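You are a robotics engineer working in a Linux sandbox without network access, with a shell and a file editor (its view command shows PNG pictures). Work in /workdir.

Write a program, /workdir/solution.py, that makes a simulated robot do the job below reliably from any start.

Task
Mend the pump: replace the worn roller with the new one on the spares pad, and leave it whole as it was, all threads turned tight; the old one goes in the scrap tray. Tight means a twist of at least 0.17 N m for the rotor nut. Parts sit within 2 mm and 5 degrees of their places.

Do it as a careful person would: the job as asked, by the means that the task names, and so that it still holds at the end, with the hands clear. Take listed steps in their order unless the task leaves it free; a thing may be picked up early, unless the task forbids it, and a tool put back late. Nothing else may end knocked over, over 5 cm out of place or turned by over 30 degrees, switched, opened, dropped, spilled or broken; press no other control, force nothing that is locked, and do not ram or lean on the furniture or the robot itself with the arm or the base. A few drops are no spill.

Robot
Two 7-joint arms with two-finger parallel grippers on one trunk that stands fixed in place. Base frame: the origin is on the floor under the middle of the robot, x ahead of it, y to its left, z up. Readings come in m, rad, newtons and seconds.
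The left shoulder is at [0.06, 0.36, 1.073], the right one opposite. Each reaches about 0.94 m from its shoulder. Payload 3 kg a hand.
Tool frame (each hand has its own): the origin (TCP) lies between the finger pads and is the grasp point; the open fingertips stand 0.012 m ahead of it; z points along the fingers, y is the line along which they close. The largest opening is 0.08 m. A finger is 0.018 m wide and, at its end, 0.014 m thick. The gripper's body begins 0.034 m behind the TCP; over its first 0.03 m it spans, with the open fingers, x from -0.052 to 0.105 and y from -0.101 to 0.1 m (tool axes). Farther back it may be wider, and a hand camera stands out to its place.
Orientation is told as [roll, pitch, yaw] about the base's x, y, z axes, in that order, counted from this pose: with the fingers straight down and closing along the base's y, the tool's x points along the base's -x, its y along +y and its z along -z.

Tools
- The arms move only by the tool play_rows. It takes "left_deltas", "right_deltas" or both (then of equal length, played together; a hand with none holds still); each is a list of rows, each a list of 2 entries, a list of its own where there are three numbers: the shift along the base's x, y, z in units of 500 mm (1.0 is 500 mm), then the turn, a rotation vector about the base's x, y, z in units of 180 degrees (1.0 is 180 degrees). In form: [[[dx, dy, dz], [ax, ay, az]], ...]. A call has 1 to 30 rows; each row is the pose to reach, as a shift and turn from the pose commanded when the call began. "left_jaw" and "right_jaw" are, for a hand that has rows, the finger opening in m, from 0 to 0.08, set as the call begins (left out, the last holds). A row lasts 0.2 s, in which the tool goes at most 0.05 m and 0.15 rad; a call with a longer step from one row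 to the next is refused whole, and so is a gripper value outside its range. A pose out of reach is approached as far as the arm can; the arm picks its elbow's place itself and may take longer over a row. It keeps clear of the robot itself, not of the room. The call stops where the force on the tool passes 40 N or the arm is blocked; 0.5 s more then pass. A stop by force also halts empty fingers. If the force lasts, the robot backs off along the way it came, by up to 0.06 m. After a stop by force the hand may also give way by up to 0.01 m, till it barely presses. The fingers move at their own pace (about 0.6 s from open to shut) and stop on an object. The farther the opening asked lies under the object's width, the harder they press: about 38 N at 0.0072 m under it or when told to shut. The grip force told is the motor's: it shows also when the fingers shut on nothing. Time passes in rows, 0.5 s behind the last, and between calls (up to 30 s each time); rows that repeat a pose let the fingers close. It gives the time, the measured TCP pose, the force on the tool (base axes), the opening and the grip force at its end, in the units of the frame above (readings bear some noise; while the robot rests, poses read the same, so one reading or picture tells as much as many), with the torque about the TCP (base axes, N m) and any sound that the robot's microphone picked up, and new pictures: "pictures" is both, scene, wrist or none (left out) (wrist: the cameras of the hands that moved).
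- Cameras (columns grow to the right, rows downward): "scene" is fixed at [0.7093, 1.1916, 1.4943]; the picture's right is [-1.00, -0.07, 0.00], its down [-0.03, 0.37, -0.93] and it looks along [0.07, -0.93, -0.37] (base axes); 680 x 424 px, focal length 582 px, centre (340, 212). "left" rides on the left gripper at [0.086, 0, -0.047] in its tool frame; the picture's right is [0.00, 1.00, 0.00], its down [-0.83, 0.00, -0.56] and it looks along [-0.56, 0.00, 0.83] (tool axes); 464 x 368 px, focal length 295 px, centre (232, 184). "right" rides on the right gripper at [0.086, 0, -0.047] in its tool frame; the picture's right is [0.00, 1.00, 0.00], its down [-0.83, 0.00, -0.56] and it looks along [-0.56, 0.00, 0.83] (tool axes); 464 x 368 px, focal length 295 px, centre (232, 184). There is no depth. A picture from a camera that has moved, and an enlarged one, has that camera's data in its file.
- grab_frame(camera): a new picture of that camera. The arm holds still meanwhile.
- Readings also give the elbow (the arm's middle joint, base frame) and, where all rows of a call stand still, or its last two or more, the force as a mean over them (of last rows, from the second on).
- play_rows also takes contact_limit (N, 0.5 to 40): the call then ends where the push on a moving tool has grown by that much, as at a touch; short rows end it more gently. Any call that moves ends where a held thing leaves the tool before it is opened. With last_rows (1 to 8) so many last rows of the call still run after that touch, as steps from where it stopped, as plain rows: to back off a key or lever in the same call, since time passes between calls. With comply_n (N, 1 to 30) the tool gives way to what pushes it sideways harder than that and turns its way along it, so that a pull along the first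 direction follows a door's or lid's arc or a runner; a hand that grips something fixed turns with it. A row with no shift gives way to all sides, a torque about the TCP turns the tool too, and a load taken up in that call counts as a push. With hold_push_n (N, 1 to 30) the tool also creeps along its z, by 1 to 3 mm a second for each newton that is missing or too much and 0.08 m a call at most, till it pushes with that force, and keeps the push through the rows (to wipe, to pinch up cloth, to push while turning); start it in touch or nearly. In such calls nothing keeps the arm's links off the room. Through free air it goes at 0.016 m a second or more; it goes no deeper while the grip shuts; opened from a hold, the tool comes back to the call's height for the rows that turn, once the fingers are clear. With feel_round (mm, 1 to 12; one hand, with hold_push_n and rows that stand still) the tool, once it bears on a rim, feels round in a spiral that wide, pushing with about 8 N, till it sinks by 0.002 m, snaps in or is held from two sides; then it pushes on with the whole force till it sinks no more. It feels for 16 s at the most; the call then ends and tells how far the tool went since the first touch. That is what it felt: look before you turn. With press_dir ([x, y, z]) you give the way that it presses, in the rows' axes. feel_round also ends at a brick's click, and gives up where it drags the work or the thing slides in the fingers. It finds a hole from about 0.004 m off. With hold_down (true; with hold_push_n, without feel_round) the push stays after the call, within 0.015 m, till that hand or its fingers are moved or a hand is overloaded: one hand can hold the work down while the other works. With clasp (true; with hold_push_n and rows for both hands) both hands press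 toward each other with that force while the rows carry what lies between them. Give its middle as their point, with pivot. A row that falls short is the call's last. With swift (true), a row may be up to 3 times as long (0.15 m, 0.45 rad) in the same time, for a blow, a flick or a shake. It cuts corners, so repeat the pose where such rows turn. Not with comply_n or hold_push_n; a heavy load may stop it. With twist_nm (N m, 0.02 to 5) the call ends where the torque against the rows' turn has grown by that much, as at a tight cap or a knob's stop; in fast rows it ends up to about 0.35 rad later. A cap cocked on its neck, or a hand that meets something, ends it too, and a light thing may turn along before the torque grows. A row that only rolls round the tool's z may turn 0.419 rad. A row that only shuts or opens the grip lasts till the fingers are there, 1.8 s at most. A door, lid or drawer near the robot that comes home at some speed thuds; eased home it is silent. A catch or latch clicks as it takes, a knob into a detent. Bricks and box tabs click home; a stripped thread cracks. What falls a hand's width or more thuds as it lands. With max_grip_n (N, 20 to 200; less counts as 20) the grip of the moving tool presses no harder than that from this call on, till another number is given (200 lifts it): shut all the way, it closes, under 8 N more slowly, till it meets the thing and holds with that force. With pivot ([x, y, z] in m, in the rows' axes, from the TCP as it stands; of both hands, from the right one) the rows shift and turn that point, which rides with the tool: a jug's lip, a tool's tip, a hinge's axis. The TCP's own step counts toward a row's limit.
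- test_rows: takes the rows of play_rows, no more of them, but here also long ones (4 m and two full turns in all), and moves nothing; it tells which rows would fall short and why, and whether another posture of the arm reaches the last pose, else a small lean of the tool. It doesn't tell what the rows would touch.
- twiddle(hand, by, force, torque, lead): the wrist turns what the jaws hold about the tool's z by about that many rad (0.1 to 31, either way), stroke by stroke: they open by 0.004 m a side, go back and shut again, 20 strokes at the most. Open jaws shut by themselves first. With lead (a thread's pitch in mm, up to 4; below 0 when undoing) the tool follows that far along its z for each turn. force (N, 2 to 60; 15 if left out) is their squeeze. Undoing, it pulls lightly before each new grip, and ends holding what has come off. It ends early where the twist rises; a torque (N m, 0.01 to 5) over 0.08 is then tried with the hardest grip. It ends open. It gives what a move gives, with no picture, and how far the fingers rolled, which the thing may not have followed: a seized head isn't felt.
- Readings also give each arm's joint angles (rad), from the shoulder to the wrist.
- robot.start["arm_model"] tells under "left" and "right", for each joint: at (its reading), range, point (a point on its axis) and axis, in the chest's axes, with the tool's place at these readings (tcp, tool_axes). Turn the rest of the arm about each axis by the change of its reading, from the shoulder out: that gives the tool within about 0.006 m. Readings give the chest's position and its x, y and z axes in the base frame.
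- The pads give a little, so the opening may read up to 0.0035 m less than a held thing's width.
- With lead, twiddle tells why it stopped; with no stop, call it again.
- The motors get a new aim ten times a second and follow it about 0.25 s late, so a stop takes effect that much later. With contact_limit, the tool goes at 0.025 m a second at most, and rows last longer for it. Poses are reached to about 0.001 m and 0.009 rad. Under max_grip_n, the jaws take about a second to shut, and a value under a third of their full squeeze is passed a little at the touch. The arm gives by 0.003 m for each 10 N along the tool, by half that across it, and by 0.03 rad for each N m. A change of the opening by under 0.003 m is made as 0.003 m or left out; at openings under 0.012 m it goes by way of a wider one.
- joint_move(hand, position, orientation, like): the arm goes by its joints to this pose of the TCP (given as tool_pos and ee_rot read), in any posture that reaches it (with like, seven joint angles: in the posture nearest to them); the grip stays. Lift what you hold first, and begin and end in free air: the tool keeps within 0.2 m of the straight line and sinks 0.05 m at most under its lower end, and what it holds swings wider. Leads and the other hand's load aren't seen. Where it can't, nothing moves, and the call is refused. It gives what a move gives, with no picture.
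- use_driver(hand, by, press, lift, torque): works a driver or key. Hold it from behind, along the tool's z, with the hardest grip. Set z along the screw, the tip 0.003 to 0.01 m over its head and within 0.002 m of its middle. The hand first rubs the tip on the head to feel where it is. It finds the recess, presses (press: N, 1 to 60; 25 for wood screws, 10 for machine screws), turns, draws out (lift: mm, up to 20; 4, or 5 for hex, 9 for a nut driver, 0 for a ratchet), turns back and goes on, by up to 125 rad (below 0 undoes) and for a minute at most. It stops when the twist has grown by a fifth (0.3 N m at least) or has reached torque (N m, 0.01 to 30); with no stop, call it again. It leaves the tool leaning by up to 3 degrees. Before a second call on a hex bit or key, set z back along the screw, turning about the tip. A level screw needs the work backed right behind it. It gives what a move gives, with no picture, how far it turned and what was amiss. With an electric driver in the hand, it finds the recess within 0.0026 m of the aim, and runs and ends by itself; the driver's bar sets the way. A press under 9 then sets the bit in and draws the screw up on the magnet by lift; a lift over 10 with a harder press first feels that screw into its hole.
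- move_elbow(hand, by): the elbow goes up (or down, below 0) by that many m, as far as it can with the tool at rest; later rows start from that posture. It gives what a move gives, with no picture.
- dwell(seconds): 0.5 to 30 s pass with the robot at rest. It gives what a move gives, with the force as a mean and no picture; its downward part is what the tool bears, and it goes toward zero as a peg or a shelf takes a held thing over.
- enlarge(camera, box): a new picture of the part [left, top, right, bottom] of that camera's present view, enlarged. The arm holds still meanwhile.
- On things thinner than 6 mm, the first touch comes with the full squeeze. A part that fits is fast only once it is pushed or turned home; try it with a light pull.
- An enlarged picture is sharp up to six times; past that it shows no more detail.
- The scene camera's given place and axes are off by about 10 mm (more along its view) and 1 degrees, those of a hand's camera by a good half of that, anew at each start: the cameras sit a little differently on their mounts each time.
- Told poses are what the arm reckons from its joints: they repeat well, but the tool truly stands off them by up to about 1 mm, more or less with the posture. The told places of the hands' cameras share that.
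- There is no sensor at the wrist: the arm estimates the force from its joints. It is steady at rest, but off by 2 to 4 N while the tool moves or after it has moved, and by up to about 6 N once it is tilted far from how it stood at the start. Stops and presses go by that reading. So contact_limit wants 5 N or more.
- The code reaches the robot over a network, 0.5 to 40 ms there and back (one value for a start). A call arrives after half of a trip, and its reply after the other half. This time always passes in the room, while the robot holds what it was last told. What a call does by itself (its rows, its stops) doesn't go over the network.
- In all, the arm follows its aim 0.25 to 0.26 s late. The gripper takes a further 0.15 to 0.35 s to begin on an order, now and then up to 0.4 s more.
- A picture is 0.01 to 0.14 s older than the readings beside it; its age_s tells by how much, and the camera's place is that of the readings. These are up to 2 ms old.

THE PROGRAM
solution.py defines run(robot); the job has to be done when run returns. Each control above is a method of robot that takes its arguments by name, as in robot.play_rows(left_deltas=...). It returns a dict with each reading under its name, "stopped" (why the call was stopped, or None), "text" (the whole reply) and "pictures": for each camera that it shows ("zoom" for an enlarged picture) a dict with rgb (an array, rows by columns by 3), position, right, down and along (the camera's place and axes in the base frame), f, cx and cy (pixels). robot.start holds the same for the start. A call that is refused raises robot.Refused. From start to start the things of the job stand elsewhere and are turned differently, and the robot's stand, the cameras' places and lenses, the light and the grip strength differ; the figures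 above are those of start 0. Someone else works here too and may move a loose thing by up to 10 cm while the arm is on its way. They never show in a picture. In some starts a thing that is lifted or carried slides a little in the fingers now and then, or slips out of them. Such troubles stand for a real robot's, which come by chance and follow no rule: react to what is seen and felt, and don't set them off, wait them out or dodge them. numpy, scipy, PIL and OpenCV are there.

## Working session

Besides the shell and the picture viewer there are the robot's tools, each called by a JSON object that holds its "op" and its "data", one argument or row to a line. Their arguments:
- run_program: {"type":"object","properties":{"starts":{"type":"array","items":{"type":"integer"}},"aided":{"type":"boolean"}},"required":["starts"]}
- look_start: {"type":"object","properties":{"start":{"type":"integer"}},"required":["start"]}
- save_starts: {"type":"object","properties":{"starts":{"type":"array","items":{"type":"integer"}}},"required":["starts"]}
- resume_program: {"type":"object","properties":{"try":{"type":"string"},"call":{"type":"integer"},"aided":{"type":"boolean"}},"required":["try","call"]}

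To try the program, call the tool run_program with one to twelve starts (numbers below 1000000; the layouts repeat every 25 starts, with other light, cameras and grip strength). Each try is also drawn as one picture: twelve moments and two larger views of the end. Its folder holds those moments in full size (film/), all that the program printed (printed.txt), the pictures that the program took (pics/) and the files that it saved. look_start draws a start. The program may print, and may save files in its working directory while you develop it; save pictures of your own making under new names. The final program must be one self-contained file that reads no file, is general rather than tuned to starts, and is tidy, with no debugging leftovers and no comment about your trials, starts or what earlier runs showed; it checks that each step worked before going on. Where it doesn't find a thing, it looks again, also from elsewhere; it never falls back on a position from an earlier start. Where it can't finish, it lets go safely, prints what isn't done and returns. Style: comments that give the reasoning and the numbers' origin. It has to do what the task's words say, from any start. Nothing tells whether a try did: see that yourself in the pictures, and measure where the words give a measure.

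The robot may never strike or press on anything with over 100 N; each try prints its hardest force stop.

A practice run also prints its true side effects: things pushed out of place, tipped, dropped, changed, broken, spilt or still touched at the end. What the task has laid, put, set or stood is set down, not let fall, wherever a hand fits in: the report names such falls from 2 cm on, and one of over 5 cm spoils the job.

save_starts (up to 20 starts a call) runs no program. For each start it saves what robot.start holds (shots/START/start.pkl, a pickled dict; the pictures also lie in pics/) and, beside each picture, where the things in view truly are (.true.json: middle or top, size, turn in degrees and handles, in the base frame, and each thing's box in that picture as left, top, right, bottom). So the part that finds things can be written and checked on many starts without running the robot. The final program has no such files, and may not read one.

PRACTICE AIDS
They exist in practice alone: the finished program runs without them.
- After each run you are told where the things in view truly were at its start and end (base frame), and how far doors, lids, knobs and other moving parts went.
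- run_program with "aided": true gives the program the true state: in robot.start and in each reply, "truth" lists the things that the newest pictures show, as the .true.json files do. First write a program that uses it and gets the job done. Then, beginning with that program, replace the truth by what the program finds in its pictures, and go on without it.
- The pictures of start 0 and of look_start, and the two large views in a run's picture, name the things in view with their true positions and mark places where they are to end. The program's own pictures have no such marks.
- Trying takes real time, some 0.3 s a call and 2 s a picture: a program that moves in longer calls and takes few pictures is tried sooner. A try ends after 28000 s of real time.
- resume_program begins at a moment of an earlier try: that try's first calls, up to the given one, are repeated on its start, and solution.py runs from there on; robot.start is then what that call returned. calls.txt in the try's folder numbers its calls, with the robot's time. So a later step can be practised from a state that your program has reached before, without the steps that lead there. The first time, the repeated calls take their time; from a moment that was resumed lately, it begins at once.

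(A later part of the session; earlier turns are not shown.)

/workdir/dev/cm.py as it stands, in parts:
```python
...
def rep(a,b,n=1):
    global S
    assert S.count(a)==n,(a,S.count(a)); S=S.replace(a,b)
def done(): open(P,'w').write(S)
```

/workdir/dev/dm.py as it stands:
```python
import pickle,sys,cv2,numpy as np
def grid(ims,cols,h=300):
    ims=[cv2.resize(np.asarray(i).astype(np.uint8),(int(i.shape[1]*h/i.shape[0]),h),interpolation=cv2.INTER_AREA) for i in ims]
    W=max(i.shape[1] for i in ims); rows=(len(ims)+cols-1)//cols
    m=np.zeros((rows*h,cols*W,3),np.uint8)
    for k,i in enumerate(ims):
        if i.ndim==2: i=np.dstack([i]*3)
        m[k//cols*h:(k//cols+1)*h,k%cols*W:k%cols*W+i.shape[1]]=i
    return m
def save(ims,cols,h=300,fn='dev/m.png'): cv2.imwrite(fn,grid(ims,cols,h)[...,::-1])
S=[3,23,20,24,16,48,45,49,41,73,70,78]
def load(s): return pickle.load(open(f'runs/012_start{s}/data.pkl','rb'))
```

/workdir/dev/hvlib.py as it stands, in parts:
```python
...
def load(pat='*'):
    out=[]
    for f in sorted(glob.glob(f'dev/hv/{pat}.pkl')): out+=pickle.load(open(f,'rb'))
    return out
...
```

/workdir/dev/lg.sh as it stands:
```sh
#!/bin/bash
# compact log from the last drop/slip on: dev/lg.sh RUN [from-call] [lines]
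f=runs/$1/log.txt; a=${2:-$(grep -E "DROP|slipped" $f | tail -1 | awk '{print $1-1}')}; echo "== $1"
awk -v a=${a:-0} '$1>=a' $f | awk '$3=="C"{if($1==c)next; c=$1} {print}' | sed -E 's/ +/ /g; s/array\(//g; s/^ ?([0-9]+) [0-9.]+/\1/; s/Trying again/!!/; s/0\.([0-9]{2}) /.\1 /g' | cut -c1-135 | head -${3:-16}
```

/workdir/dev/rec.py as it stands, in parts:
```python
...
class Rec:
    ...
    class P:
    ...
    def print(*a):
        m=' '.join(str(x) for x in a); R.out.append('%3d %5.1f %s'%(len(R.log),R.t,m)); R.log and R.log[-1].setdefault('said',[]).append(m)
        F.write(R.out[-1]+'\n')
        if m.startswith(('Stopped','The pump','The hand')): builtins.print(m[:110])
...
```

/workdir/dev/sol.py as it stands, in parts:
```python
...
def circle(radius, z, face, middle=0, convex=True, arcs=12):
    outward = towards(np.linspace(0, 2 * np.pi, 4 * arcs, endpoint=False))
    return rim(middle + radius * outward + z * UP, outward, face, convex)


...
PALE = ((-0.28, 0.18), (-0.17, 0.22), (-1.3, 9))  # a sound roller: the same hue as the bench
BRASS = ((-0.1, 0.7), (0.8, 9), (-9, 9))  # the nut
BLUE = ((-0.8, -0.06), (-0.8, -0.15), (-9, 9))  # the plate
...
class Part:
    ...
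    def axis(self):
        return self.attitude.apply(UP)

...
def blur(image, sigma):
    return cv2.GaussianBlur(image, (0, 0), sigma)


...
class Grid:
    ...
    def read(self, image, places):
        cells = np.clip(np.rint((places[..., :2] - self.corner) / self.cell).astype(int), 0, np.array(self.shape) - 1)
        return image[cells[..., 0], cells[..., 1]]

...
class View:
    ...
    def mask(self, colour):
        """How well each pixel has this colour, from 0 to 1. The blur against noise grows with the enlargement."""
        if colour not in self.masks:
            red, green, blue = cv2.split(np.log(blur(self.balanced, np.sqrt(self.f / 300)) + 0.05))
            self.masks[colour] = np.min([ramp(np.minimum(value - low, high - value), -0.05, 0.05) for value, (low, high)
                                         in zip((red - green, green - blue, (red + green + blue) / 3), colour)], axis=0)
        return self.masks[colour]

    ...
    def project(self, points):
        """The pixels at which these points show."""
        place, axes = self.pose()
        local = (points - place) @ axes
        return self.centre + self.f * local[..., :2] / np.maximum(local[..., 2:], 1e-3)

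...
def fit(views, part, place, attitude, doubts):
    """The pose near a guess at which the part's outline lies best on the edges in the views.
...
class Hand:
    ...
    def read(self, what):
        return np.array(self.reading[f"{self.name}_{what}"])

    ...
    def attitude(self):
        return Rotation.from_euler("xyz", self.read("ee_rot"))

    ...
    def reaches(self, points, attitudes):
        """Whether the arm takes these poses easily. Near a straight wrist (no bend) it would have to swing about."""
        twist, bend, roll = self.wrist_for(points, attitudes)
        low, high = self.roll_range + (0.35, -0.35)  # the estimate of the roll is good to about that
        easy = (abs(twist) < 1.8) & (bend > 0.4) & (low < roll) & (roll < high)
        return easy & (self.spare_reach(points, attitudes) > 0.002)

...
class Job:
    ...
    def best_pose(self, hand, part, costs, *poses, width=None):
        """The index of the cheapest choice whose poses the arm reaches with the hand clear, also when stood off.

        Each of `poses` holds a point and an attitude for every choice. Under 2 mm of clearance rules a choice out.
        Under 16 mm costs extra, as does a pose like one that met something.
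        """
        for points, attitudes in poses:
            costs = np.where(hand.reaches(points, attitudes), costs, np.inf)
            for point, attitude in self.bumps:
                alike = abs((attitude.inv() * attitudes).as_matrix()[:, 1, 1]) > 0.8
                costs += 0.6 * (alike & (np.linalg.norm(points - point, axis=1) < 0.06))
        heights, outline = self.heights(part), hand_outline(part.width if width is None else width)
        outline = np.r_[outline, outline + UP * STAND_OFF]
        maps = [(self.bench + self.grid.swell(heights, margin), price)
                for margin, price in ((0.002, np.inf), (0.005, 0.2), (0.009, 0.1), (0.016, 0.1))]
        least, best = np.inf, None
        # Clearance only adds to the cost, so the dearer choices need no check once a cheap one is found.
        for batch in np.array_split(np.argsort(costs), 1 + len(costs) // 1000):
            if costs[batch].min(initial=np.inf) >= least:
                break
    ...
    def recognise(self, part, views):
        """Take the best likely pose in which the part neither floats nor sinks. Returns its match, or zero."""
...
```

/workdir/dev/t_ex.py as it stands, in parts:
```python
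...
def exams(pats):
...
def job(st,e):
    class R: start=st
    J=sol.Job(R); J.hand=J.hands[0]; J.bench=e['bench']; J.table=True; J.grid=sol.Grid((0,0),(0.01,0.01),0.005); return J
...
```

```bash
cd /workdir; cat dev/t_p.py; python3 dev/t_p.py 054_start201 480 493 3 400; cp dev/m.png dev/m1.png; python3 dev/t_p.py 054_start203 452 470 3 400; cp dev/m.png dev/m2.png
```

```text
import sys,pickle; sys.path.insert(0,'dev')
from dm import save
D=pickle.load(open(f'runs/{sys.argv[1]}/data.pkl','rb')); a,b=int(sys.argv[2]),int(sys.argv[3])
ims=[(i+1,p['rgb']) for i,l in enumerate(D['log']) if a<=i+1<=b for p in (l['rep'].get('pictures') or {}).values()]
print([i for i,_ in ims]); save([m for _,m in ims],int(sys.argv[4]) if len(sys.argv)>4 else 3,int(sys.argv[5]) if len(sys.argv)>5 else 300)
[482, 487, 492]
[453, 456, 459, 463]
```

View /workdir/dev/m1.png

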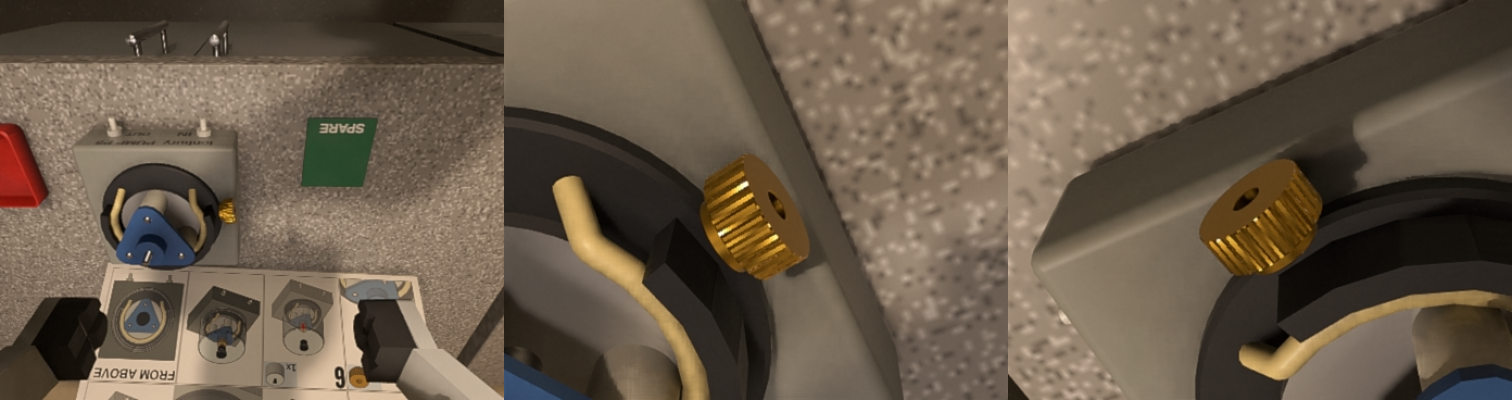

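View /workdir/runs/054_start203/film.png

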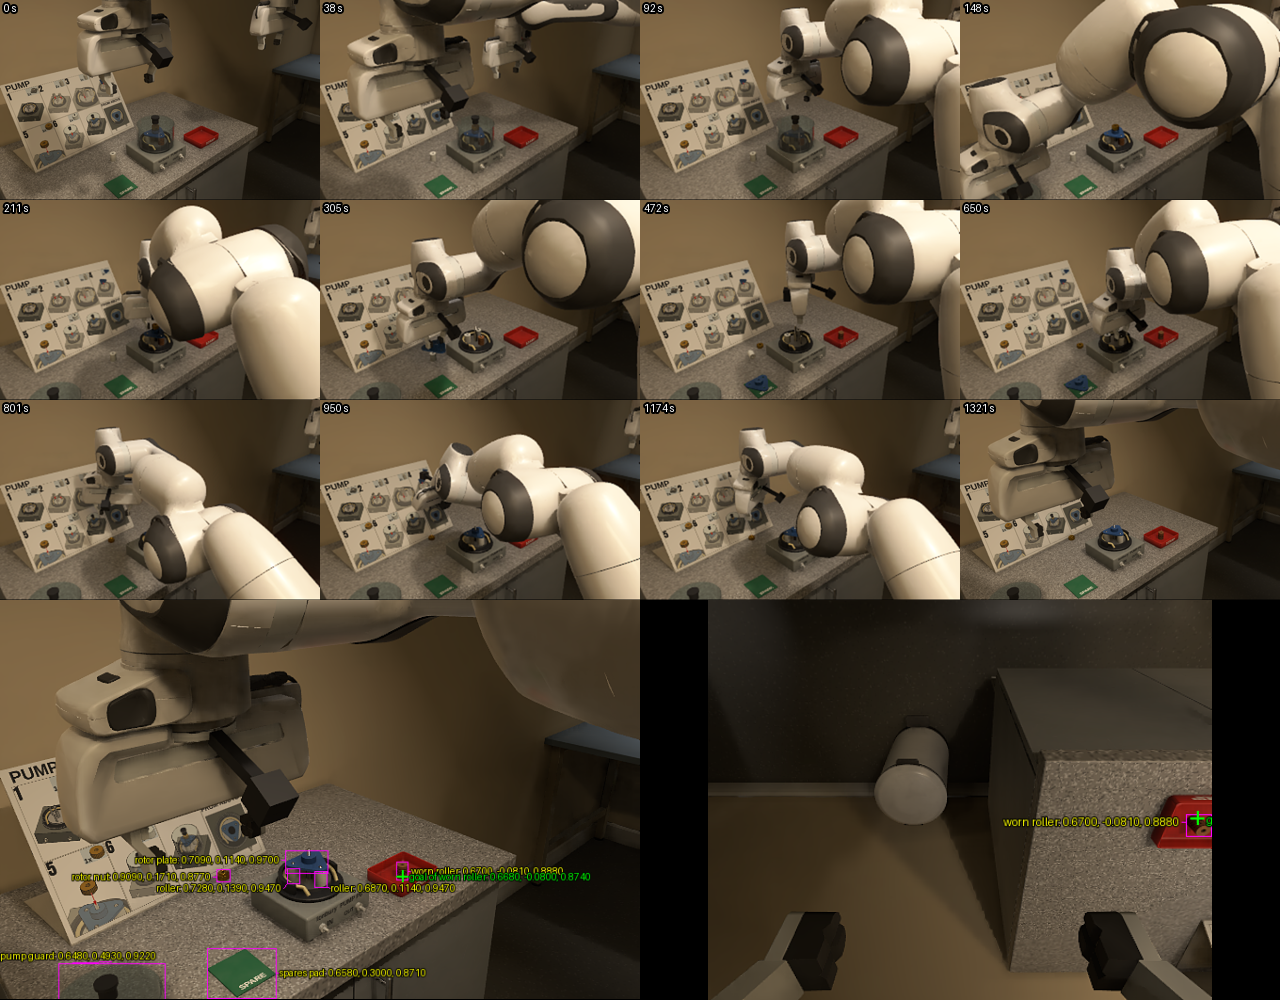

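```bash
cd /workdir; cat dev/t_ex.py | head -60; cat dev/t_rm.py | head -50
```

```text
"""re-run recognise offline on recorded examines, from guesses near the truth and from the recorded guesses"""
import sys,pickle,glob,time,numpy as np,cv2; sys.path.insert(0,'dev')
import sol,dm,hvlib
from hvlib import bright,dots
def exams(pats):
    for p in pats:
        for r in sorted(glob.glob('runs/'+p)):
            if not os.path.exists(r+'/data.pkl'): continue
            L=pickle.load(open(r+'/data.pkl','rb')); st=L['start']; L=L['log']
            for i,l in enumerate(L):
                if 'exam' in l:
                    V=[]
                    for z in [x for x in L[i-5:i+1] if x['call']=='enlarge'][-2:]:
                        c=sol.Camera(); c.mount=z['mount']; c.white=z['white']; v=sol.View(z['rep']['pictures']['zoom'],c); v.rgb=z['rep']['pictures']['zoom']['rgb']; V.append(v)
                    yield r[5:8]+'_'+r[-3:],i+1,l['exam'],V,st
def job(st,e):
    class R: start=st
    J=sol.Job(R); J.hand=J.hands[0]; J.bench=e['bench']; J.table=True; J.grid=sol.Grid((0,0),(0.01,0.01),0.005); return J
import os; ONLY=os.environ.get('ONLY','')
if __name__=='__main__':
    sol.print=lambda *a:None; ims=[]; seen=set()
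    for a in sys.argv[2:]: k,v=a.split('='); setattr(sol,k,float(v))
    for r,i,e,V,st in exams(sys.argv[1].split(',')):
        J=job(st,e); p=[x for x in J.parts+[J.rotor] if x.name==e['name']][0]; p.place,p.attitude=e['guess']
        T=min(e['truth'],key=lambda t:np.linalg.norm(t['centre']-p.middle)) if e['truth'] else None
        d=np.abs(T['centre']-p.middle).max() if T else 9
        key=(r,p.name,T and tuple(np.round(T['centre'],2)),round(d,2))
        if (r,p.name,T and T['tilt']) in seen and d>0.02: continue
        seen.add((r,p.name,T and T['tilt']))
        if key in seen or p is J.rotor or d>0.12 or ONLY not in p.name: continue
        seen.add(key)
        fl=0.12 if T and T['foot_top_z'][0]>0.88 else 0
        J.heights=lambda _,planned=0:np.full((2,2),fl if fl else min(e['floor'],0.004),np.float32)
        t0=time.time(); ok=J.recognise(p,V)
        print(r,i,p.name[-6:],'off %.0f'%(d*1000) if T else 'none',T and 'tilt %d'%T['tilt'],' '.join(J.last_log),ok and T and (np.round((p.middle-T['centre'])*1000).tolist(),round(np.degrees(np.arccos(np.clip(p.axis[2],-1,1))))),'%.0fs'%(time.time()-t0))
import glob,re,numpy as np,sys
for b in sys.argv[1:]:
  for f in sorted(glob.glob(f'runs/{b}_*/log.txt')):
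    T=open(f).read(); o=[]
    M=re.findall(r'(\d+) +[\d.]+ M rotor \[ *(\S+) +(\S+) .*? yaw (\S+) q(\S+)',T)
    for c,x,y,yaw,q in M:
        x,y=float(x),float(y); dx=(x-0.703+0.025)%0.05-0.025; dy=(y-0.02+0.025)%0.05-0.025
        o.append('%5.1f,%4.1f,%3d'%(dx*1000,dy*1000,float(yaw)*1000))
    print(f[14:17],'F' if 'FEEL' in T else ' ',' |'.join(o[:6]))
```

```bash
cd /workdir; cat > dev/t_201.py <<'E'
import sys; sys.path.insert(0,'dev')
from t_ex import *
from scipy.spatial.transform import Rotation
for r,i,e,V,st in exams(['054_start201']):
    if i!=492: continue
    print(e['truth'], e['guess'][0])
    J=job(st,e); p=J.nut; p.place,p.attitude=e['guess']
    T=e['truth'][0]
    ims=[]
    for hd in (np.pi/2+0.17,-np.pi/2+0.17):
        att=Rotation.from_euler('ZY',(hd,np.pi/2))
        pl=T['centre']-att.apply(sol.UP)*0.007
        f=sol.fit(V,p,pl,att,(0.004,0.004,0.004,0.15,0.15,0))
        print(f.match,f.evidence,f.place+f.attitude.apply(sol.UP)*0.007,f.attitude.apply(sol.UP))
        for v in V:
            im=v.rgb.copy()
            pts=v.project(f.place+f.attitude.apply(p.rims[...,:3].reshape(-1,3)))
            for q in pts: cv2.circle(im,(int(q[0]),int(q[1])),1,(0,255,0),-1)
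            ims.append(im)
    ims+= [np.uint8(np.dstack([v.mask(sol.BRASS)]*3)*255) for v in V]
    dm.save(ims,3,370)
E
python3 dev/t_201.py
```

```text
[{'name': 'rotor nut', 'centre': [0.689, 0.037, 0.933], 'size': [0.025, 0.025, 0.014], 'yaw': 10.0, 'tilt': 90, 'foot_top_z': [0.917, 0.948]}] [0.689  0.038  0.9198]
0.85750896 19.388401 [0.68913029 0.03637265 0.93211285] [-0.17426779  0.98466426  0.00818756]
0.34064448 14.267952 [0.68961474 0.03565368 0.93290399] [ 0.24063252 -0.91398044  0.32670438]
```

View /workdir/dev/m.png

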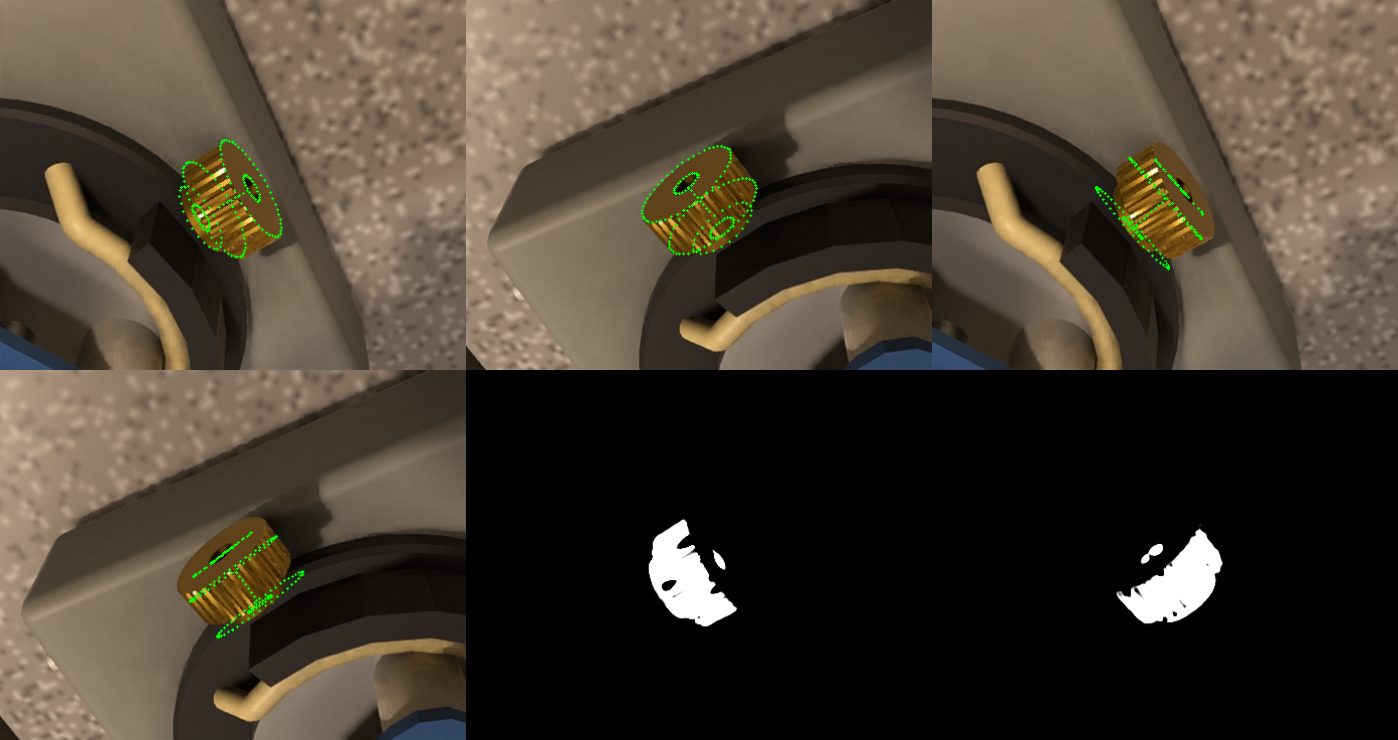

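```bash
cd /workdir; cat > dev/t_201b.py <<'E'
import sys; sys.path.insert(0,'dev')
from t_ex import *
from scipy.spatial.transform import Rotation
for r,i,e,V,st in exams(['054_start201']):
    if i!=492: continue
    for v,pts in zip(V,([(255,170),(265,215),(85,245),(225,200)],[(225,170),(200,205),(225,330),(255,215)])):
        b=np.log(sol.blur(v.balanced,np.sqrt(v.f/300))+0.05)
        for x,y in pts:
            R,G,B=b[y,x]; print((x,y),v.rgb[y,x],'%.2f %.2f %.2f'%(R-G,G-B,(R+G+B)/3))
    print(V[0].camera.white)
    J=job(st,e); p=J.nut
    J.heights=lambda _,planned=0:np.full((2,2),0.12,np.float32)
    for lo in (0.8,0.7,0.6,0.5):
        p.colour=((-0.1,0.7),(lo,9),(-9,9)); p.place,p.attitude=e['guess']
        sol.print=lambda *a:None
        ok=J.recognise(p,V); print(lo,J.last_log,ok,p.middle,p.axis)
E
python3 dev/t_201b.py
```

```text
(255, 170) [95 68 37] 0.16 0.27 -0.27
(265, 215) [101  71  35] 0.21 0.45 -0.34
(85, 245) [184 150  91] 0.07 0.27 0.38
(225, 200) [123  85  26] 0.27 1.17 -0.52
(225, 170) [95 66 29] 0.23 0.61 -0.50
(200, 205) [95 66 27] 0.23 0.65 -0.49
(225, 330) [179 145  86] 0.08 0.31 0.34
(255, 215) [87 57 10] 0.28 1.23 -0.79
[112.  99.  81.]
0.8 ['17:10/26:14', '36:13/32:15', '33:15/35:13', '30:13/45:11', '42:16/39:13', '38:15/36:11'] 0 [0.689  0.038  0.9268] [0. 0. 1.]
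0.7 ['16:10/25:14', '38:13/32:15', '30:15/39:13', '36:14/47:13', '31:15/48:15', '81:20/44:15'] 0.7491410374641418 [0.68927986 0.03648958 0.93236138] [-1.79344834e-01  9.83786123e-01 -5.42163723e-04]
0.6 ['16:10/25:14', '36:13/30:15', '30:16/58:14', '42:16/42:14', '90:19/33:15'] 0.8412441611289978 [0.68913975 0.03643807 0.93262096] [-0.16397844  0.98644348 -0.00635035]
0.5 ['16:10/25:14', '39:13/45:16', '38:16/46:13', '82:19/65:17'] 0.763369083404541 [0.68941129 0.03621581 0.9323058 ] [-0.17465736  0.98446708 -0.0178711 ]
```

```bash
cd /workdir; ls runs | sed 's/_start.*//' | uniq -c | tail -25; ls runs/*/data.pkl | wc -l; ls runs/*/data.pkl | sed 's/_start.*//' | uniq -c; cat dev/hvlib.py | head -40; ls dev/hv | wc -l; df -h . | tail -1
```

```text
     12 030
     12 031
     12 032
      1 033
      1 034
      1 035
      1 036
      1 037
     12 038
      1 039
     10 040
      1 041
      1 042
     12 043
     12 044
      2 045
      4 046
      8 047
      6 048
     12 049
      8 050
     12 051
      1 052
      4 053
      8 054
230
     12 runs/012
     12 runs/013
      3 runs/014
     12 runs/016
      2 runs/020
      4 runs/021
      4 runs/022
      4 runs/023
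      4 runs/024
     11 runs/025
     12 runs/026
     12 runs/027
     12 runs/030
     12 runs/031
     12 runs/032
      1 runs/037
     12 runs/038
      1 runs/039
     10 runs/040
      1 runs/041
      1 runs/042
     12 runs/043
      2 runs/045
      4 runs/046
      8 runs/047
      6 runs/048
     12 runs/049
      8 runs/050
     12 runs/051
      4 runs/053
      8 runs/054
import sys,pickle,glob,numpy as np,cv2
sys.path.insert(0,'dev'); import sol,dm
def load(pat='*'):
    out=[]
    for f in sorted(glob.glob(f'dev/hv/{pat}.pkl')): out+=pickle.load(open(f,'rb'))
    return out
def view(e):
    c=sol.Camera(); c.mount=e['mount'].copy(); c.white=e['white']; return sol.View(e['pic'],c)
TN={'new roller':'roller','worn roller':'worn roller','rotor plate':'rotor plate','rotor nut':'rotor nut','guard':'pump guard'}
def true_of(e,name,near):
    T=[t for t in e['truth'] or [] if t['name']==TN.get(name,'peristaltic pump')]
    if not T: return None
    t=min(T,key=lambda t:np.linalg.norm(np.array(t['centre'])-near)); c=np.array(t['centre'],float); yaw=np.radians(t['yaw']+90)
    if name=='rotor': return np.r_[c[0]+0.008,c[1],0.933],yaw,0
    if name=='rotor plate': c+=0.007*sol.towards(yaw)
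    c[2]=t['foot_top_z'][0]; return c,yaw,t['tilt']
def bright(rgb):
    x=np.asarray(rgb,np.float32); return np.uint8(np.clip((x/np.percentile(x,98))**0.6*255,0,255))
def dots(im,v,pts,col=(255,0,0)):
    for p in v.project(pts.reshape(-1,3)): cv2.circle(im,(int(round(p[0])),int(round(p[1]))),1,col,-1)
    return im
_vi=sol.View.__init__
def _init(s,p,c):
    if c.white is not None and c.white.max()<6: c.white=np.exp(c.white)-8
    _vi(s,p,c)
sol.View.__init__=_init
31
/dev/vda        252G   14G   68G  18% /
```

```bash
cd /workdir; cat > dev/t_brass.py <<'E'
import sys; sys.path.insert(0,'dev')
from t_ex import *
out=[];wv=[];seen=set()
for r,i,e,V,st in exams(['03*','04*','05*']):
    if len(V)<2: continue
    if e['name']=='worn roller' and e['truth']:
        T=e['truth'][0]
        for v in V:
            b=np.log(sol.blur(v.balanced,np.sqrt(v.f/300))+0.05); x,y=np.int32(v.project(np.array(T['centre'])))
            if 8<x<456 and 8<y<360:
                R,G,B=np.median(b[y-8:y+8,x-8:x+8].reshape(-1,3),axis=0); wv.append((R-G,G-B))
    if e['name']!='rotor nut': continue
    T=e['truth'][0] if e['truth'] else None
    g=e['guess'][0]+e['guess'][1].apply(sol.UP)*0.007
    d=np.abs(T['centre']-g).max() if T else 9
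    key=(r,T and tuple(np.round(T['centre'],2)),T and T['tilt'],tuple(np.round(g,2)) if d>0.02 else 0)
    if key in seen: continue
    seen.add(key)
    for v in V: v.__dict__.pop('balanced',None)
    out.append((r,i,e,V,{k:st[k] for k in st if k!='pictures'},d,T))
wv=np.array(wv); print(np.percentile(wv,[5,25,50,75,95],axis=0).round(2))
print(len(out),sum(o[5]<0.02 for o in out),sum(o[5]<0.02 and o[6]['tilt']>5 for o in out))
pickle.dump(out,open('dev/nutex.pkl','wb'))
E
time python3 dev/t_brass.py
```

```text
[[0.23 0.36]
 [0.25 0.41]
 [0.28 0.43]
 [0.37 0.46]
 [0.43 0.56]]
222 155 22
real	0m21.305s
user	0m15.619s
sys	0m2.767s
```

```bash
cd /workdir; cat > dev/t_brass2.py <<'E'
import sys; sys.path.insert(0,'dev')
from t_ex import *
from multiprocessing import Pool
cv2.setNumThreads(1)
O=pickle.load(open('dev/nutex.pkl','rb'))
sel=[o for o in O if o[5]<0.02 and o[6]['tilt']>5]+[o for o in O if o[5]>=0.02][::2]+[o for o in O if o[5]<0.02 and o[6]['tilt']<=5][::6]
sol.print=lambda *a:None
def one(k):
    r,i,e,V,st,d,T=sel[k]
    J=job(st,e); p=J.nut; s='%s %d off %.0f tilt %s |'%(r,i,d*1000,T and T['tilt'])
    fl=0.12 if T and T['foot_top_z'][0]>0.88 else 0
    J.heights=lambda _,planned=0:np.full((2,2),fl if fl else min(e['floor'],0.004),np.float32)
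    for lo in (0.8,0.58):
        p.colour=((-0.1,0.7),(lo,9),(-9,9)); p.place,p.attitude=e['guess']
        ok=J.recognise(p,V)
        s+=' %.2f n%d'%(ok,len(J.last_log))+(' err %.1f tilt %.0f'%(np.linalg.norm(p.middle-T['centre'])*1000,np.degrees(np.arccos(np.clip(p.axis[2],-1,1)))) if ok and T else '')+' |'
    return s
with Pool(2) as P:
    for s in P.imap(one,range(len(sel))): print(s,flush=True)
E
time OMP_NUM_THREADS=1 OPENBLAS_NUM_THREADS=1 python3 dev/t_brass2.py
```

```text
030_179 248 off 2 tilt 180 | 0.85 n1 err 1.9 tilt 180 | 0.89 n1 err 1.9 tilt 180 |
032_197 331 off 3 tilt 180 | 0.79 n1 err 1.5 tilt 180 | 0.85 n1 err 1.3 tilt 180 |
032_197 364 off 6 tilt 90 | 0.63 n6 err 2.5 tilt 89 | 0.63 n6 err 2.3 tilt 90 |
032_209 346 off 6 tilt 90 | 0.70 n6 err 1.2 tilt 90 | 0.69 n6 err 0.7 tilt 88 |
037_197 11 off 4 tilt 90 | 0.81 n3 err 1.3 tilt 89 | 0.83 n3 err 1.4 tilt 89 |
038_216 312 off 2 tilt 171 | 0.72 n3 err 1.5 tilt 170 | 0.75 n4 err 1.4 tilt 170 |
038_216 349 off 2 tilt 90 | 0.64 n6 err 1.1 tilt 98 | 0.82 n4 err 0.4 tilt 93 |
041_222 85 off 5 tilt 90 | 0.00 n6 | 0.00 n6 |
045_261 135 off 4 tilt 180 | 0.89 n1 err 0.8 tilt 180 | 0.90 n1 err 0.9 tilt 180 |
045_261 263 off 2 tilt 180 | 0.89 n1 err 0.7 tilt 180 | 0.85 n1 err 0.7 tilt 180 |
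045_261 284 off 9 tilt 90 | 0.80 n3 err 0.9 tilt 88 | 0.83 n3 err 0.9 tilt 88 |
045_261 304 off 3 tilt 90 | 0.79 n5 err 1.3 tilt 92 | 0.80 n3 err 1.0 tilt 91 |
046_258 137 off 12 tilt 73 | 0.72 n3 err 1.0 tilt 74 | 0.75 n2 err 0.8 tilt 74 |
046_258 193 off 15 tilt 6 | 0.85 n1 err 0.6 tilt 0 | 0.87 n1 err 0.6 tilt 0 |
047_267 361 off 5 tilt 90 | 0.84 n3 err 0.9 tilt 90 | 0.83 n2 err 1.0 tilt 90 |
054_201 492 off 6 tilt 90 | 0.00 n6 | 0.84 n5 err 0.7 tilt 91 |
054_203 459 off 3 tilt 180 | 0.78 n1 err 1.8 tilt 180 | 0.85 n1 err 1.8 tilt 180 |
054_203 494 off 14 tilt 180 | 0.78 n1 err 1.3 tilt 180 | 0.80 n1 err 1.4 tilt 180 |
054_205 515 off 6 tilt 90 | 0.69 n6 err 1.4 tilt 90 | 0.65 n6 err 1.2 tilt 90 |
054_205 538 off 3 tilt 90 | 0.63 n6 err 0.5 tilt 97 | 0.71 n6 err 1.3 tilt 90 |
054_206 419 off 2 tilt 180 | 0.95 n1 err 0.7 tilt 180 | 0.97 n1 err 0.7 tilt 180 |
054_206 446 off 1 tilt 90 | 0.67 n6 err 1.0 tilt 88 | 0.67 n6 err 0.8 tilt 88 |
030_184 259 off 68 tilt 0 | 0.00 n6 | 0.00 n6 |
032_197 303 off 114 tilt 180 | 0.00 n6 | 0.00 n6 |
032_197 374 off 27 tilt 90 | 0.74 n4 err 0.3 tilt 88 | 0.73 n3 err 0.3 tilt 89 |
032_207 258 off 173 tilt 0 | 0.00 n6 | 0.00 n6 |
032_210 263 off 130 tilt 0 | 0.00 n6 | 0.00 n6 |
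038_216 260 off 73 tilt 0 | 0.00 n6 | 0.00 n6 |
040_222 139 off 45 tilt 90 | 0.00 n6 | 0.00 n6 |
040_223 256 off 55 tilt 0 | 0.00 n6 | 0.00 n6 |
041_222 12 off 45 tilt 90 | 0.00 n6 | 0.00 n6 |
041_222 89 off 53 tilt 90 | 0.00 n6 | 0.00 n6 |
046_250 138 off 1819 tilt 90 | 0.00 n6 | 0.00 n6 |
046_253 140 off 977 tilt 90 | 0.00 n6 | 0.00 n6 |
046_254 137 off 2302 tilt 0 | 0.00 n6 | 0.00 n6 |
046_258 184 off 43 tilt 0 | 0.74 n2 err 1.2 tilt 0 | 0.51 n6 err 3.3 tilt 128 |
047_269 510 off 870 tilt 180 | 0.00 n6 | 0.00 n6 |
049_271 250 off 9000 tilt None | 0.96 n1 | 0.96 n1 |
049_273 243 off 9000 tilt None | 1.00 n1 | 0.96 n1 |
049_275 256 off 9000 tilt None | 1.00 n1 | 0.98 n1 |
049_277 251 off 9000 tilt None | 0.96 n1 | 0.96 n1 |
049_278 260 off 9000 tilt None | 1.00 n1 | 0.96 n1 |
049_280 250 off 9000 tilt None | 0.98 n1 | 0.94 n1 |
049_281 277 off 9000 tilt None | 0.87 n1 | 0.87 n1 |
049_281 318 off 9000 tilt None | 0.81 n3 | 0.81 n3 |
049_281 348 off 9000 tilt None | 0.75 n3 | 0.78 n3 |
051_282 250 off 9000 tilt None | 0.96 n1 | 0.96 n1 |
051_284 264 off 9000 tilt None | 0.96 n1 | 0.98 n1 |
051_286 254 off 9000 tilt None | 0.96 n1 | 0.92 n1 |
051_287 272 off 9000 tilt None | 0.92 n1 | 0.86 n1 |
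051_289 242 off 9000 tilt None | 1.00 n1 | 0.94 n1 |
051_291 256 off 9000 tilt None | 0.94 n1 | 0.92 n1 |
051_291 316 off 9000 tilt None | 0.92 n1 | 0.84 n1 |
051_292 245 off 9000 tilt None | 0.90 n1 | 0.92 n1 |
054_201 446 off 66 tilt 90 | 0.00 n6 | 0.00 n6 |
054_204 483 off 61 tilt 0 | 0.00 n6 | 0.00 n6 |
030_175 246 off 2 tilt 0 | 0.90 n1 err 1.8 tilt 0 | 0.86 n1 err 1.7 tilt 0 |
030_185 238 off 1 tilt 0 | 0.86 n1 err 1.0 tilt 0 | 0.90 n1 err 1.1 tilt 0 |
030_190 229 off 1 tilt 0 | 0.96 n1 err 0.1 tilt 0 | 0.96 n1 err 0.1 tilt 0 |
031_194 232 off 1 tilt 0 | 0.98 n1 err 1.6 tilt 0 | 0.98 n1 err 1.6 tilt 0 |
031_199 241 off 1 tilt 0 | 0.96 n1 err 0.8 tilt 0 | 0.96 n1 err 0.8 tilt 0 |
032_203 243 off 1 tilt 0 | 0.94 n1 err 2.0 tilt 0 | 0.96 n1 err 1.9 tilt 0 |
032_208 243 off 1 tilt 0 | 0.94 n1 err 1.1 tilt 0 | 0.94 n1 err 1.1 tilt 0 |
038_207 243 off 1 tilt 0 | 0.94 n1 err 2.2 tilt 0 | 0.94 n1 err 2.2 tilt 0 |
038_215 248 off 1 tilt 0 | 0.92 n1 err 0.9 tilt 0 | 0.94 n1 err 0.9 tilt 0 |
038_219 258 off 1 tilt 0 | 0.92 n1 err 0.6 tilt 0 | 0.94 n1 err 0.6 tilt 0 |
040_224 312 off 1 tilt 0 | 0.94 n1 err 1.3 tilt 0 | 0.92 n1 err 1.3 tilt 0 |
040_229 322 off 1 tilt 0 | 0.94 n1 err 0.3 tilt 0 | 0.92 n1 err 0.3 tilt 0 |
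043_233 240 off 1 tilt 0 | 0.94 n1 err 0.8 tilt 0 | 0.94 n1 err 0.8 tilt 0 |
043_240 246 off 0 tilt 0 | 0.96 n1 err 0.7 tilt 0 | 0.92 n1 err 0.7 tilt 0 |
045_261 372 off 7 tilt 0 | 0.94 n1 err 1.2 tilt 0 | 0.92 n1 err 1.3 tilt 0 |
047_263 304 off 1 tilt 0 | 0.94 n1 err 0.8 tilt 0 | 0.94 n1 err 0.7 tilt 0 |
047_267 382 off 2 tilt 0 | 0.92 n1 err 0.5 tilt 0 | 0.92 n1 err 0.5 tilt 0 |
048_t19 277 off 2 tilt 0 | 0.88 n1 err 1.5 tilt 0 | 0.94 n1 err 1.5 tilt 0 |
050_210 370 off 0 tilt 0 | 0.90 n1 err 0.7 tilt 0 | 0.94 n1 err 0.7 tilt 0 |
053_285 422 off 1 tilt 0 | 0.94 n1 err 0.4 tilt 0 | 0.92 n1 err 0.4 tilt 0 |
054_202 380 off 1 tilt 0 | 0.92 n1 err 1.1 tilt 0 | 0.94 n1 err 1.1 tilt 0 |
054_204 561 off 1 tilt 0 | 0.98 n1 err 1.0 tilt 0 | 0.96 n1 err 1.0 tilt 0 |
054_216 509 off 1 tilt 0 | 0.96 n1 err 0.3 tilt 0 | 0.96 n1 err 0.3 tilt 0 |
real	3m14.226s
user	5m59.142s
sys	0m22.396s
```

```bash
cd /workdir; cp dev/sol.py dev/sol_c4.py; cat > /tmp/ed.py <<'E'
exec(open('/workdir/dev/cm.py').read())
rep('BRASS = ((-0.1, 0.7), (0.8, 9), (-9, 9))','BRASS = ((-0.1, 0.7), (0.58, 9), (-9, 9))')
rep('''        Under 16 mm costs extra, as does a pose like one that met something.
''','''        Under 16 mm costs extra. So does a pose like one that met something, and after two such bumps it is ruled out.
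''')
rep('''            costs = np.where(hand.reaches(points, attitudes), costs, np.inf)
            for point, attitude in self.bumps:
                alike = abs((attitude.inv() * attitudes).as_matrix()[:, 1, 1]) > 0.8
                costs += 0.6 * (alike & (np.linalg.norm(points - point, axis=1) < 0.06))
''','''            met = sum((abs((attitude.inv() * attitudes).as_matrix()[:, 1, 1]) > 0.8)
                      & (np.linalg.norm(points - point, axis=1) < 0.06) for point, attitude in self.bumps)
            costs = np.where(hand.reaches(points, attitudes) & (met < 2), costs + 0.6 * met, np.inf)
''')
done()
E
python3 /tmp/ed.py; cat dev/mk.sh; dev/mk.sh None "('054_start203',442)"
```

```text
#!/bin/bash
# dev/mk.sh [final | SAB-dict [REPLAY-tuple]]
cd /workdir
if [ "$1" = final ]; then grep -v '#DEV' dev/sol.py > solution.py; else cat dev/sol.py dev/rec.py | sed "s/^SAB=None/SAB=${1:-None}/; s/^REPLAY=None/REPLAY=${2:-None}/" > solution.py; fi
python3 -c "import solution"
```

{"op": "resume_program", "data": {
  "try": "054_start203",
  "call": 442,
  "aided": true
}}

```text
start 203: the program ran to its end; ended at 1092 s after 188 calls; force stops 0; side effects: none; picture: runs/055_start203/film.png
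truly, at the start (base frame, m): roller middle [0.717, 0.144, 0.947], turned -90.0 degrees; roller middle [0.717, 0.096, 0.947], turned -90.0 degrees; roller middle [0.786, 0.242, 0.884], turned 120.0 degrees; rotor plate middle [0.696, 0.12, 0.969], turned -90.0 degrees; rotor nut middle [0.703, 0.12, 0.984], turned -90.0 degrees; pump guard middle [0.703, 0.12, 0.972], turned -90.0 degrees; worn roller middle [0.675, 0.12, 0.947], turned -90.0 degrees; scrap top [0.668, -0.08, 0.874], turned -90.0 degrees; spares pad middle [0.658, 0.3, 0.871], turned -90.0 degrees; scrap tray middle [0.668, -0.08, 0.882], turned -90.0 degrees
truly, at the end (base frame, m): roller middle [0.716, 0.144, 0.947], turned -90.0 degrees; roller middle [0.675, 0.121, 0.947], turned 166.0 degrees; rotor plate middle [0.695, 0.121, 0.969], turned -90.0 degrees; rotor nut middle [0.703, 0.12, 0.984], turned -135.0 degrees; pump guard middle [0.703, 0.12, 0.972], turned -90.0 degrees; worn roller middle [0.67, -0.081, 0.888], turned -90.0 degrees; scrap top [0.668, -0.08, 0.874], turned -90.0 degrees; spares pad middle [0.658, 0.3, 0.871], turned -90.0 degrees
truly, parts that move: left lab cupboard door turns from 0 (shut) to 108 (open) degrees: 0 at the start, 0 to 0 on the way, 0 at the end; right lab cupboard door turns from 0 (shut) to 108 (open) degrees: 0 at the start, 0 to 0 on the way, 0 at the end
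The pump is mended.
```

```bash
cd /workdir; dev/lg.sh 055_start203 0 70 | cut -c1-200; dev/mk.sh None "('054_start201',429)"
```

```text
== 055_start203
0 !!: resumed.
5 M rotor plate [0.7032 0.122 0.9617] d[-0.2 -0. ] yaw 0.003 q0.78
14 C rotor nut [0.825 0.345 0.871] 0.26
20 E rotor nut 43:11/37:13 32:12/34:14 62:17/91:19 ([0.8279, 0.343 , 0.8834]), [-0.79, 0.61, -0.04]))
20 true [0.827, 0.342, 0.883] tilt 90 yaw -127.0 ok
20 P rotor nut [0.824 0.346 0.889] [140. 42. -3.] cost 1.50 1.50
24 M rotor nut [0.8333 0.3385 0.8836] d[-0.2 -0.2] yaw 2.418 q0.97
26 S [ 0.1 -0.3 -0.2]
29 !!: the rotor nut has to be set down and taken squarely.
29 P rotor nut [0.752 0.246 0.886] [-110. -35. 0.] [.75 0.242 .89 ] [-110. 0. 0.] cost .70 0.70
38 M rotor plate [0.703 0.122 0.9617] d[-0.2 -0. ] yaw 0.008 q0.76
44 E rotor nut 96:26/54:17 ([0.7506, 0.2417, 0.8777]), [0., 0., 1.]))
44 true [0.75, 0.24, 0.877] tilt 0 yaw 57.0 ok
44 P rotor nut [0.751 0.242 0.888] [-110. 0. 0.] cost .45 0.45
48 M rotor nut [0.7506 0.2418 0.8707] d[-0. 0.1] yaw -1.945 q0.97
50 S [-0.4 0.1 -0.7]
52 S [0. 0.6 0.2]
54 S [ 0. -0.6 0.7]
63 S [ 0.1 0.3 -0.1]
65 L rotor nut 6.6 0.5
68 pull 0.0 8.0
73 S [ 0.1 -0.2 -0.2]
79 S [-0.6 0. 0.3]
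81 S [ 0.6 -0.4 0.3]
83 S [-0.3 0.4 0.4]
89 S [ 0.2 0.5 -0.2]
91 S [-0.4 -0.3 0. ]
97 S [0.3 0.2 0.2]
103 S [-0.2 -0.5 0. ]
105 S [-0.2 -0.4 0.9]
107 S [ 0.7 0.3 -0.1]
113 S [ 0. -0.6 -0.3]
115 S [ 0.1 -0.3 0.1]
121 S [-0.2 -1. 0.3]
123 S [ 0.8 -0.4 0.3]
125 S [-0.2 1. 0.1]
130 T .00 stopped in row 9 (left hand): the torque grew by the amount f35.6 0.21
134 S [ 0.1 -0.8 -0.2]
136 S [ 0.3 0.5 -0.3]
138 S [-0.3 -0.3 0.6]
143 T .00 stopped in row 2 (left hand): the torque grew by the amount f34.7 -0.1
149 G rotor nut 0.9921 None
154 M rotor nut [0.7035 0.1214 0.9777] d[ 0.5 -0.5] yaw 0.000 q0.97
160 E guard 78:19 ([0.6482, 0.4947, 0.9227]), [0., 0., 1.]))
160 true [0.648, 0.493, 0.922] tilt 0 yaw -91.0 ok
160 P guard [0.648 0.495 0.968] [0. 0. 0.] cost .28 0.28
164 M guard [0.6479 0.4946 0.8707] d[-0.3 -0.1] yaw 0.000 q0.87
166 S [-0.2 0.1 -0.3]
173 S [ 0.4 -0.1 -0.2]
175 S [-0.1 -0.6 0.1]
177 S [0.6 0.5 0. ]
179 L guard 1.5 1.4
185 G guard 1.0246 snap
186 The pump is mended.
999 rss 525 MB
```

{"op": "resume_program", "data": {
  "try": "054_start201",
  "call": 429,
  "aided": true
}}

```text
start 201: the program ran to its end; ended at 1004 s after 171 calls; force stops 0; side effects: none; picture: runs/056_start201/film.png
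truly, at the start (base frame, m): roller middle [0.717, -0.006, 0.947], turned -90.0 degrees; roller middle [0.717, -0.054, 0.947], turned -90.0 degrees; roller middle [0.753, 0.168, 0.884], turned -36.0 degrees; rotor plate middle [0.696, -0.03, 0.969], turned -90.0 degrees; rotor nut middle [0.703, -0.03, 0.984], turned -90.0 degrees; pump guard middle [0.703, -0.03, 0.972], turned -90.0 degrees; worn roller middle [0.675, -0.03, 0.947], turned -90.0 degrees; scrap top [0.668, -0.23, 0.874], turned -90.0 degrees; spares pad middle [0.658, 0.15, 0.871], turned -90.0 degrees; scrap tray middle [0.668, -0.23, 0.882], turned -90.0 degrees
truly, at the end (base frame, m): roller middle [0.717, -0.006, 0.947], turned -90.0 degrees; roller middle [0.717, -0.054, 0.947], turned -90.0 degrees; roller middle [0.675, -0.03, 0.947], turned -167.0 degrees; rotor plate middle [0.696, -0.03, 0.969], turned -90.0 degrees; rotor nut middle [0.703, -0.03, 0.984], turned -97.0 degrees; pump guard middle [0.703, -0.03, 0.972], turned -90.0 degrees; worn roller middle [0.671, -0.23, 0.888], turned -101.0 degrees; scrap top [0.669, -0.23, 0.874], turned -90.0 degrees
truly, parts that move: left lab cupboard door turns from 0 (shut) to 108 (open) degrees: 0 at the start, 0 to 0 on the way, 0 at the end; right lab cupboard door turns from 0 (shut) to 108 (open) degrees: 0 at the start, 0 to 0 on the way, 0 at the end
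The pump is mended.
```

```bash
cd /workdir; dev/lg.sh 056_start201 0 24 | cut -c1-200; dev/mk.sh None "('054_start203',453)"
```

```text
== 056_start201
0 !!: resumed.
5 M rotor plate [ 0.7025 -0.0287 0.9608] d[-0.3 0.1] yaw -0.008 q0.71
14 C rotor nut [0.671 0.1 .87 ] 0.69
21 E rotor nut 90:26/56:18 ([0.6717, 0.0995, 0.8768]), [0., 0., 1.]))
21 true [0.672, 0.098, 0.877] tilt 0 yaw 3.0 ok
21 P rotor nut [0.672 0.1 0.887] [-60. 0. 0.] cost .44 0.54
26 M rotor nut [0.672 0.0989 0.8698] d[ 0.2 -0.6] yaw 2.287 q0.97
28 S [-0.7 0.3 -0.2]
30 S [ 0.1 0.3 -0.3]
39 S [-0.4 -0.5 0.5]
41 S [-0.1 -0.1 -0.6]
43 S [ 0.5 0. -0.2]
45 L rotor nut 5.1 -0.2
48 pull 0.0 8.0
53 S [-0.2 -0.2 -0.1]
59 S [-0.1 -0.1 -0. ]
65 S [-0.2 -0.2 0.3]
71 S [-0.6 0.6 0.1]
73 S [ 0.6 -0.3 -0.1]
75 S [ 0. -0.2 -0.2]
81 S [ 0.3 -0.2 0.6]
83 S [ 0.3 -0.2 -0.3]
89 S [-0.6 0.2 -0.3]
91 S [ 0.1 -0.2 0.2]
```

{"op": "resume_program", "data": {
  "try": "054_start203",
  "call": 453,
  "aided": true
}}

```text
start 203: the program ran to its end; ended at 1201 s after 230 calls; force stops 0; side effects: none; picture: runs/057_start203/film.png
truly, at the start (base frame, m): roller middle [0.717, 0.144, 0.947], turned -90.0 degrees; roller middle [0.717, 0.096, 0.947], turned -90.0 degrees; roller middle [0.786, 0.242, 0.884], turned 120.0 degrees; rotor plate middle [0.696, 0.12, 0.969], turned -90.0 degrees; rotor nut middle [0.703, 0.12, 0.984], turned -90.0 degrees; pump guard middle [0.703, 0.12, 0.972], turned -90.0 degrees; worn roller middle [0.675, 0.12, 0.947], turned -90.0 degrees; scrap top [0.668, -0.08, 0.874], turned -90.0 degrees; spares pad middle [0.658, 0.3, 0.871], turned -90.0 degrees; scrap tray middle [0.668, -0.08, 0.882], turned -90.0 degrees
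truly, at the end (base frame, m): roller middle [0.718, 0.144, 0.947], turned -91.0 degrees; roller middle [0.676, 0.121, 0.947], turned 165.0 degrees; rotor plate middle [0.696, 0.121, 0.969], turned -91.0 degrees; rotor nut middle [0.704, 0.12, 0.984], turned 136.0 degrees; pump guard middle [0.704, 0.12, 0.972], turned -91.0 degrees; worn roller middle [0.67, -0.081, 0.888], turned -90.0 degrees; scrap top [0.668, -0.08, 0.874], turned -90.0 degrees; spares pad middle [0.658, 0.3, 0.871], turned -90.0 degrees
truly, parts that move: left lab cupboard door turns from 0 (shut) to 108 (open) degrees: 0 at the start, 0 to 0 on the way, 0 at the end
The pump is mended.
```

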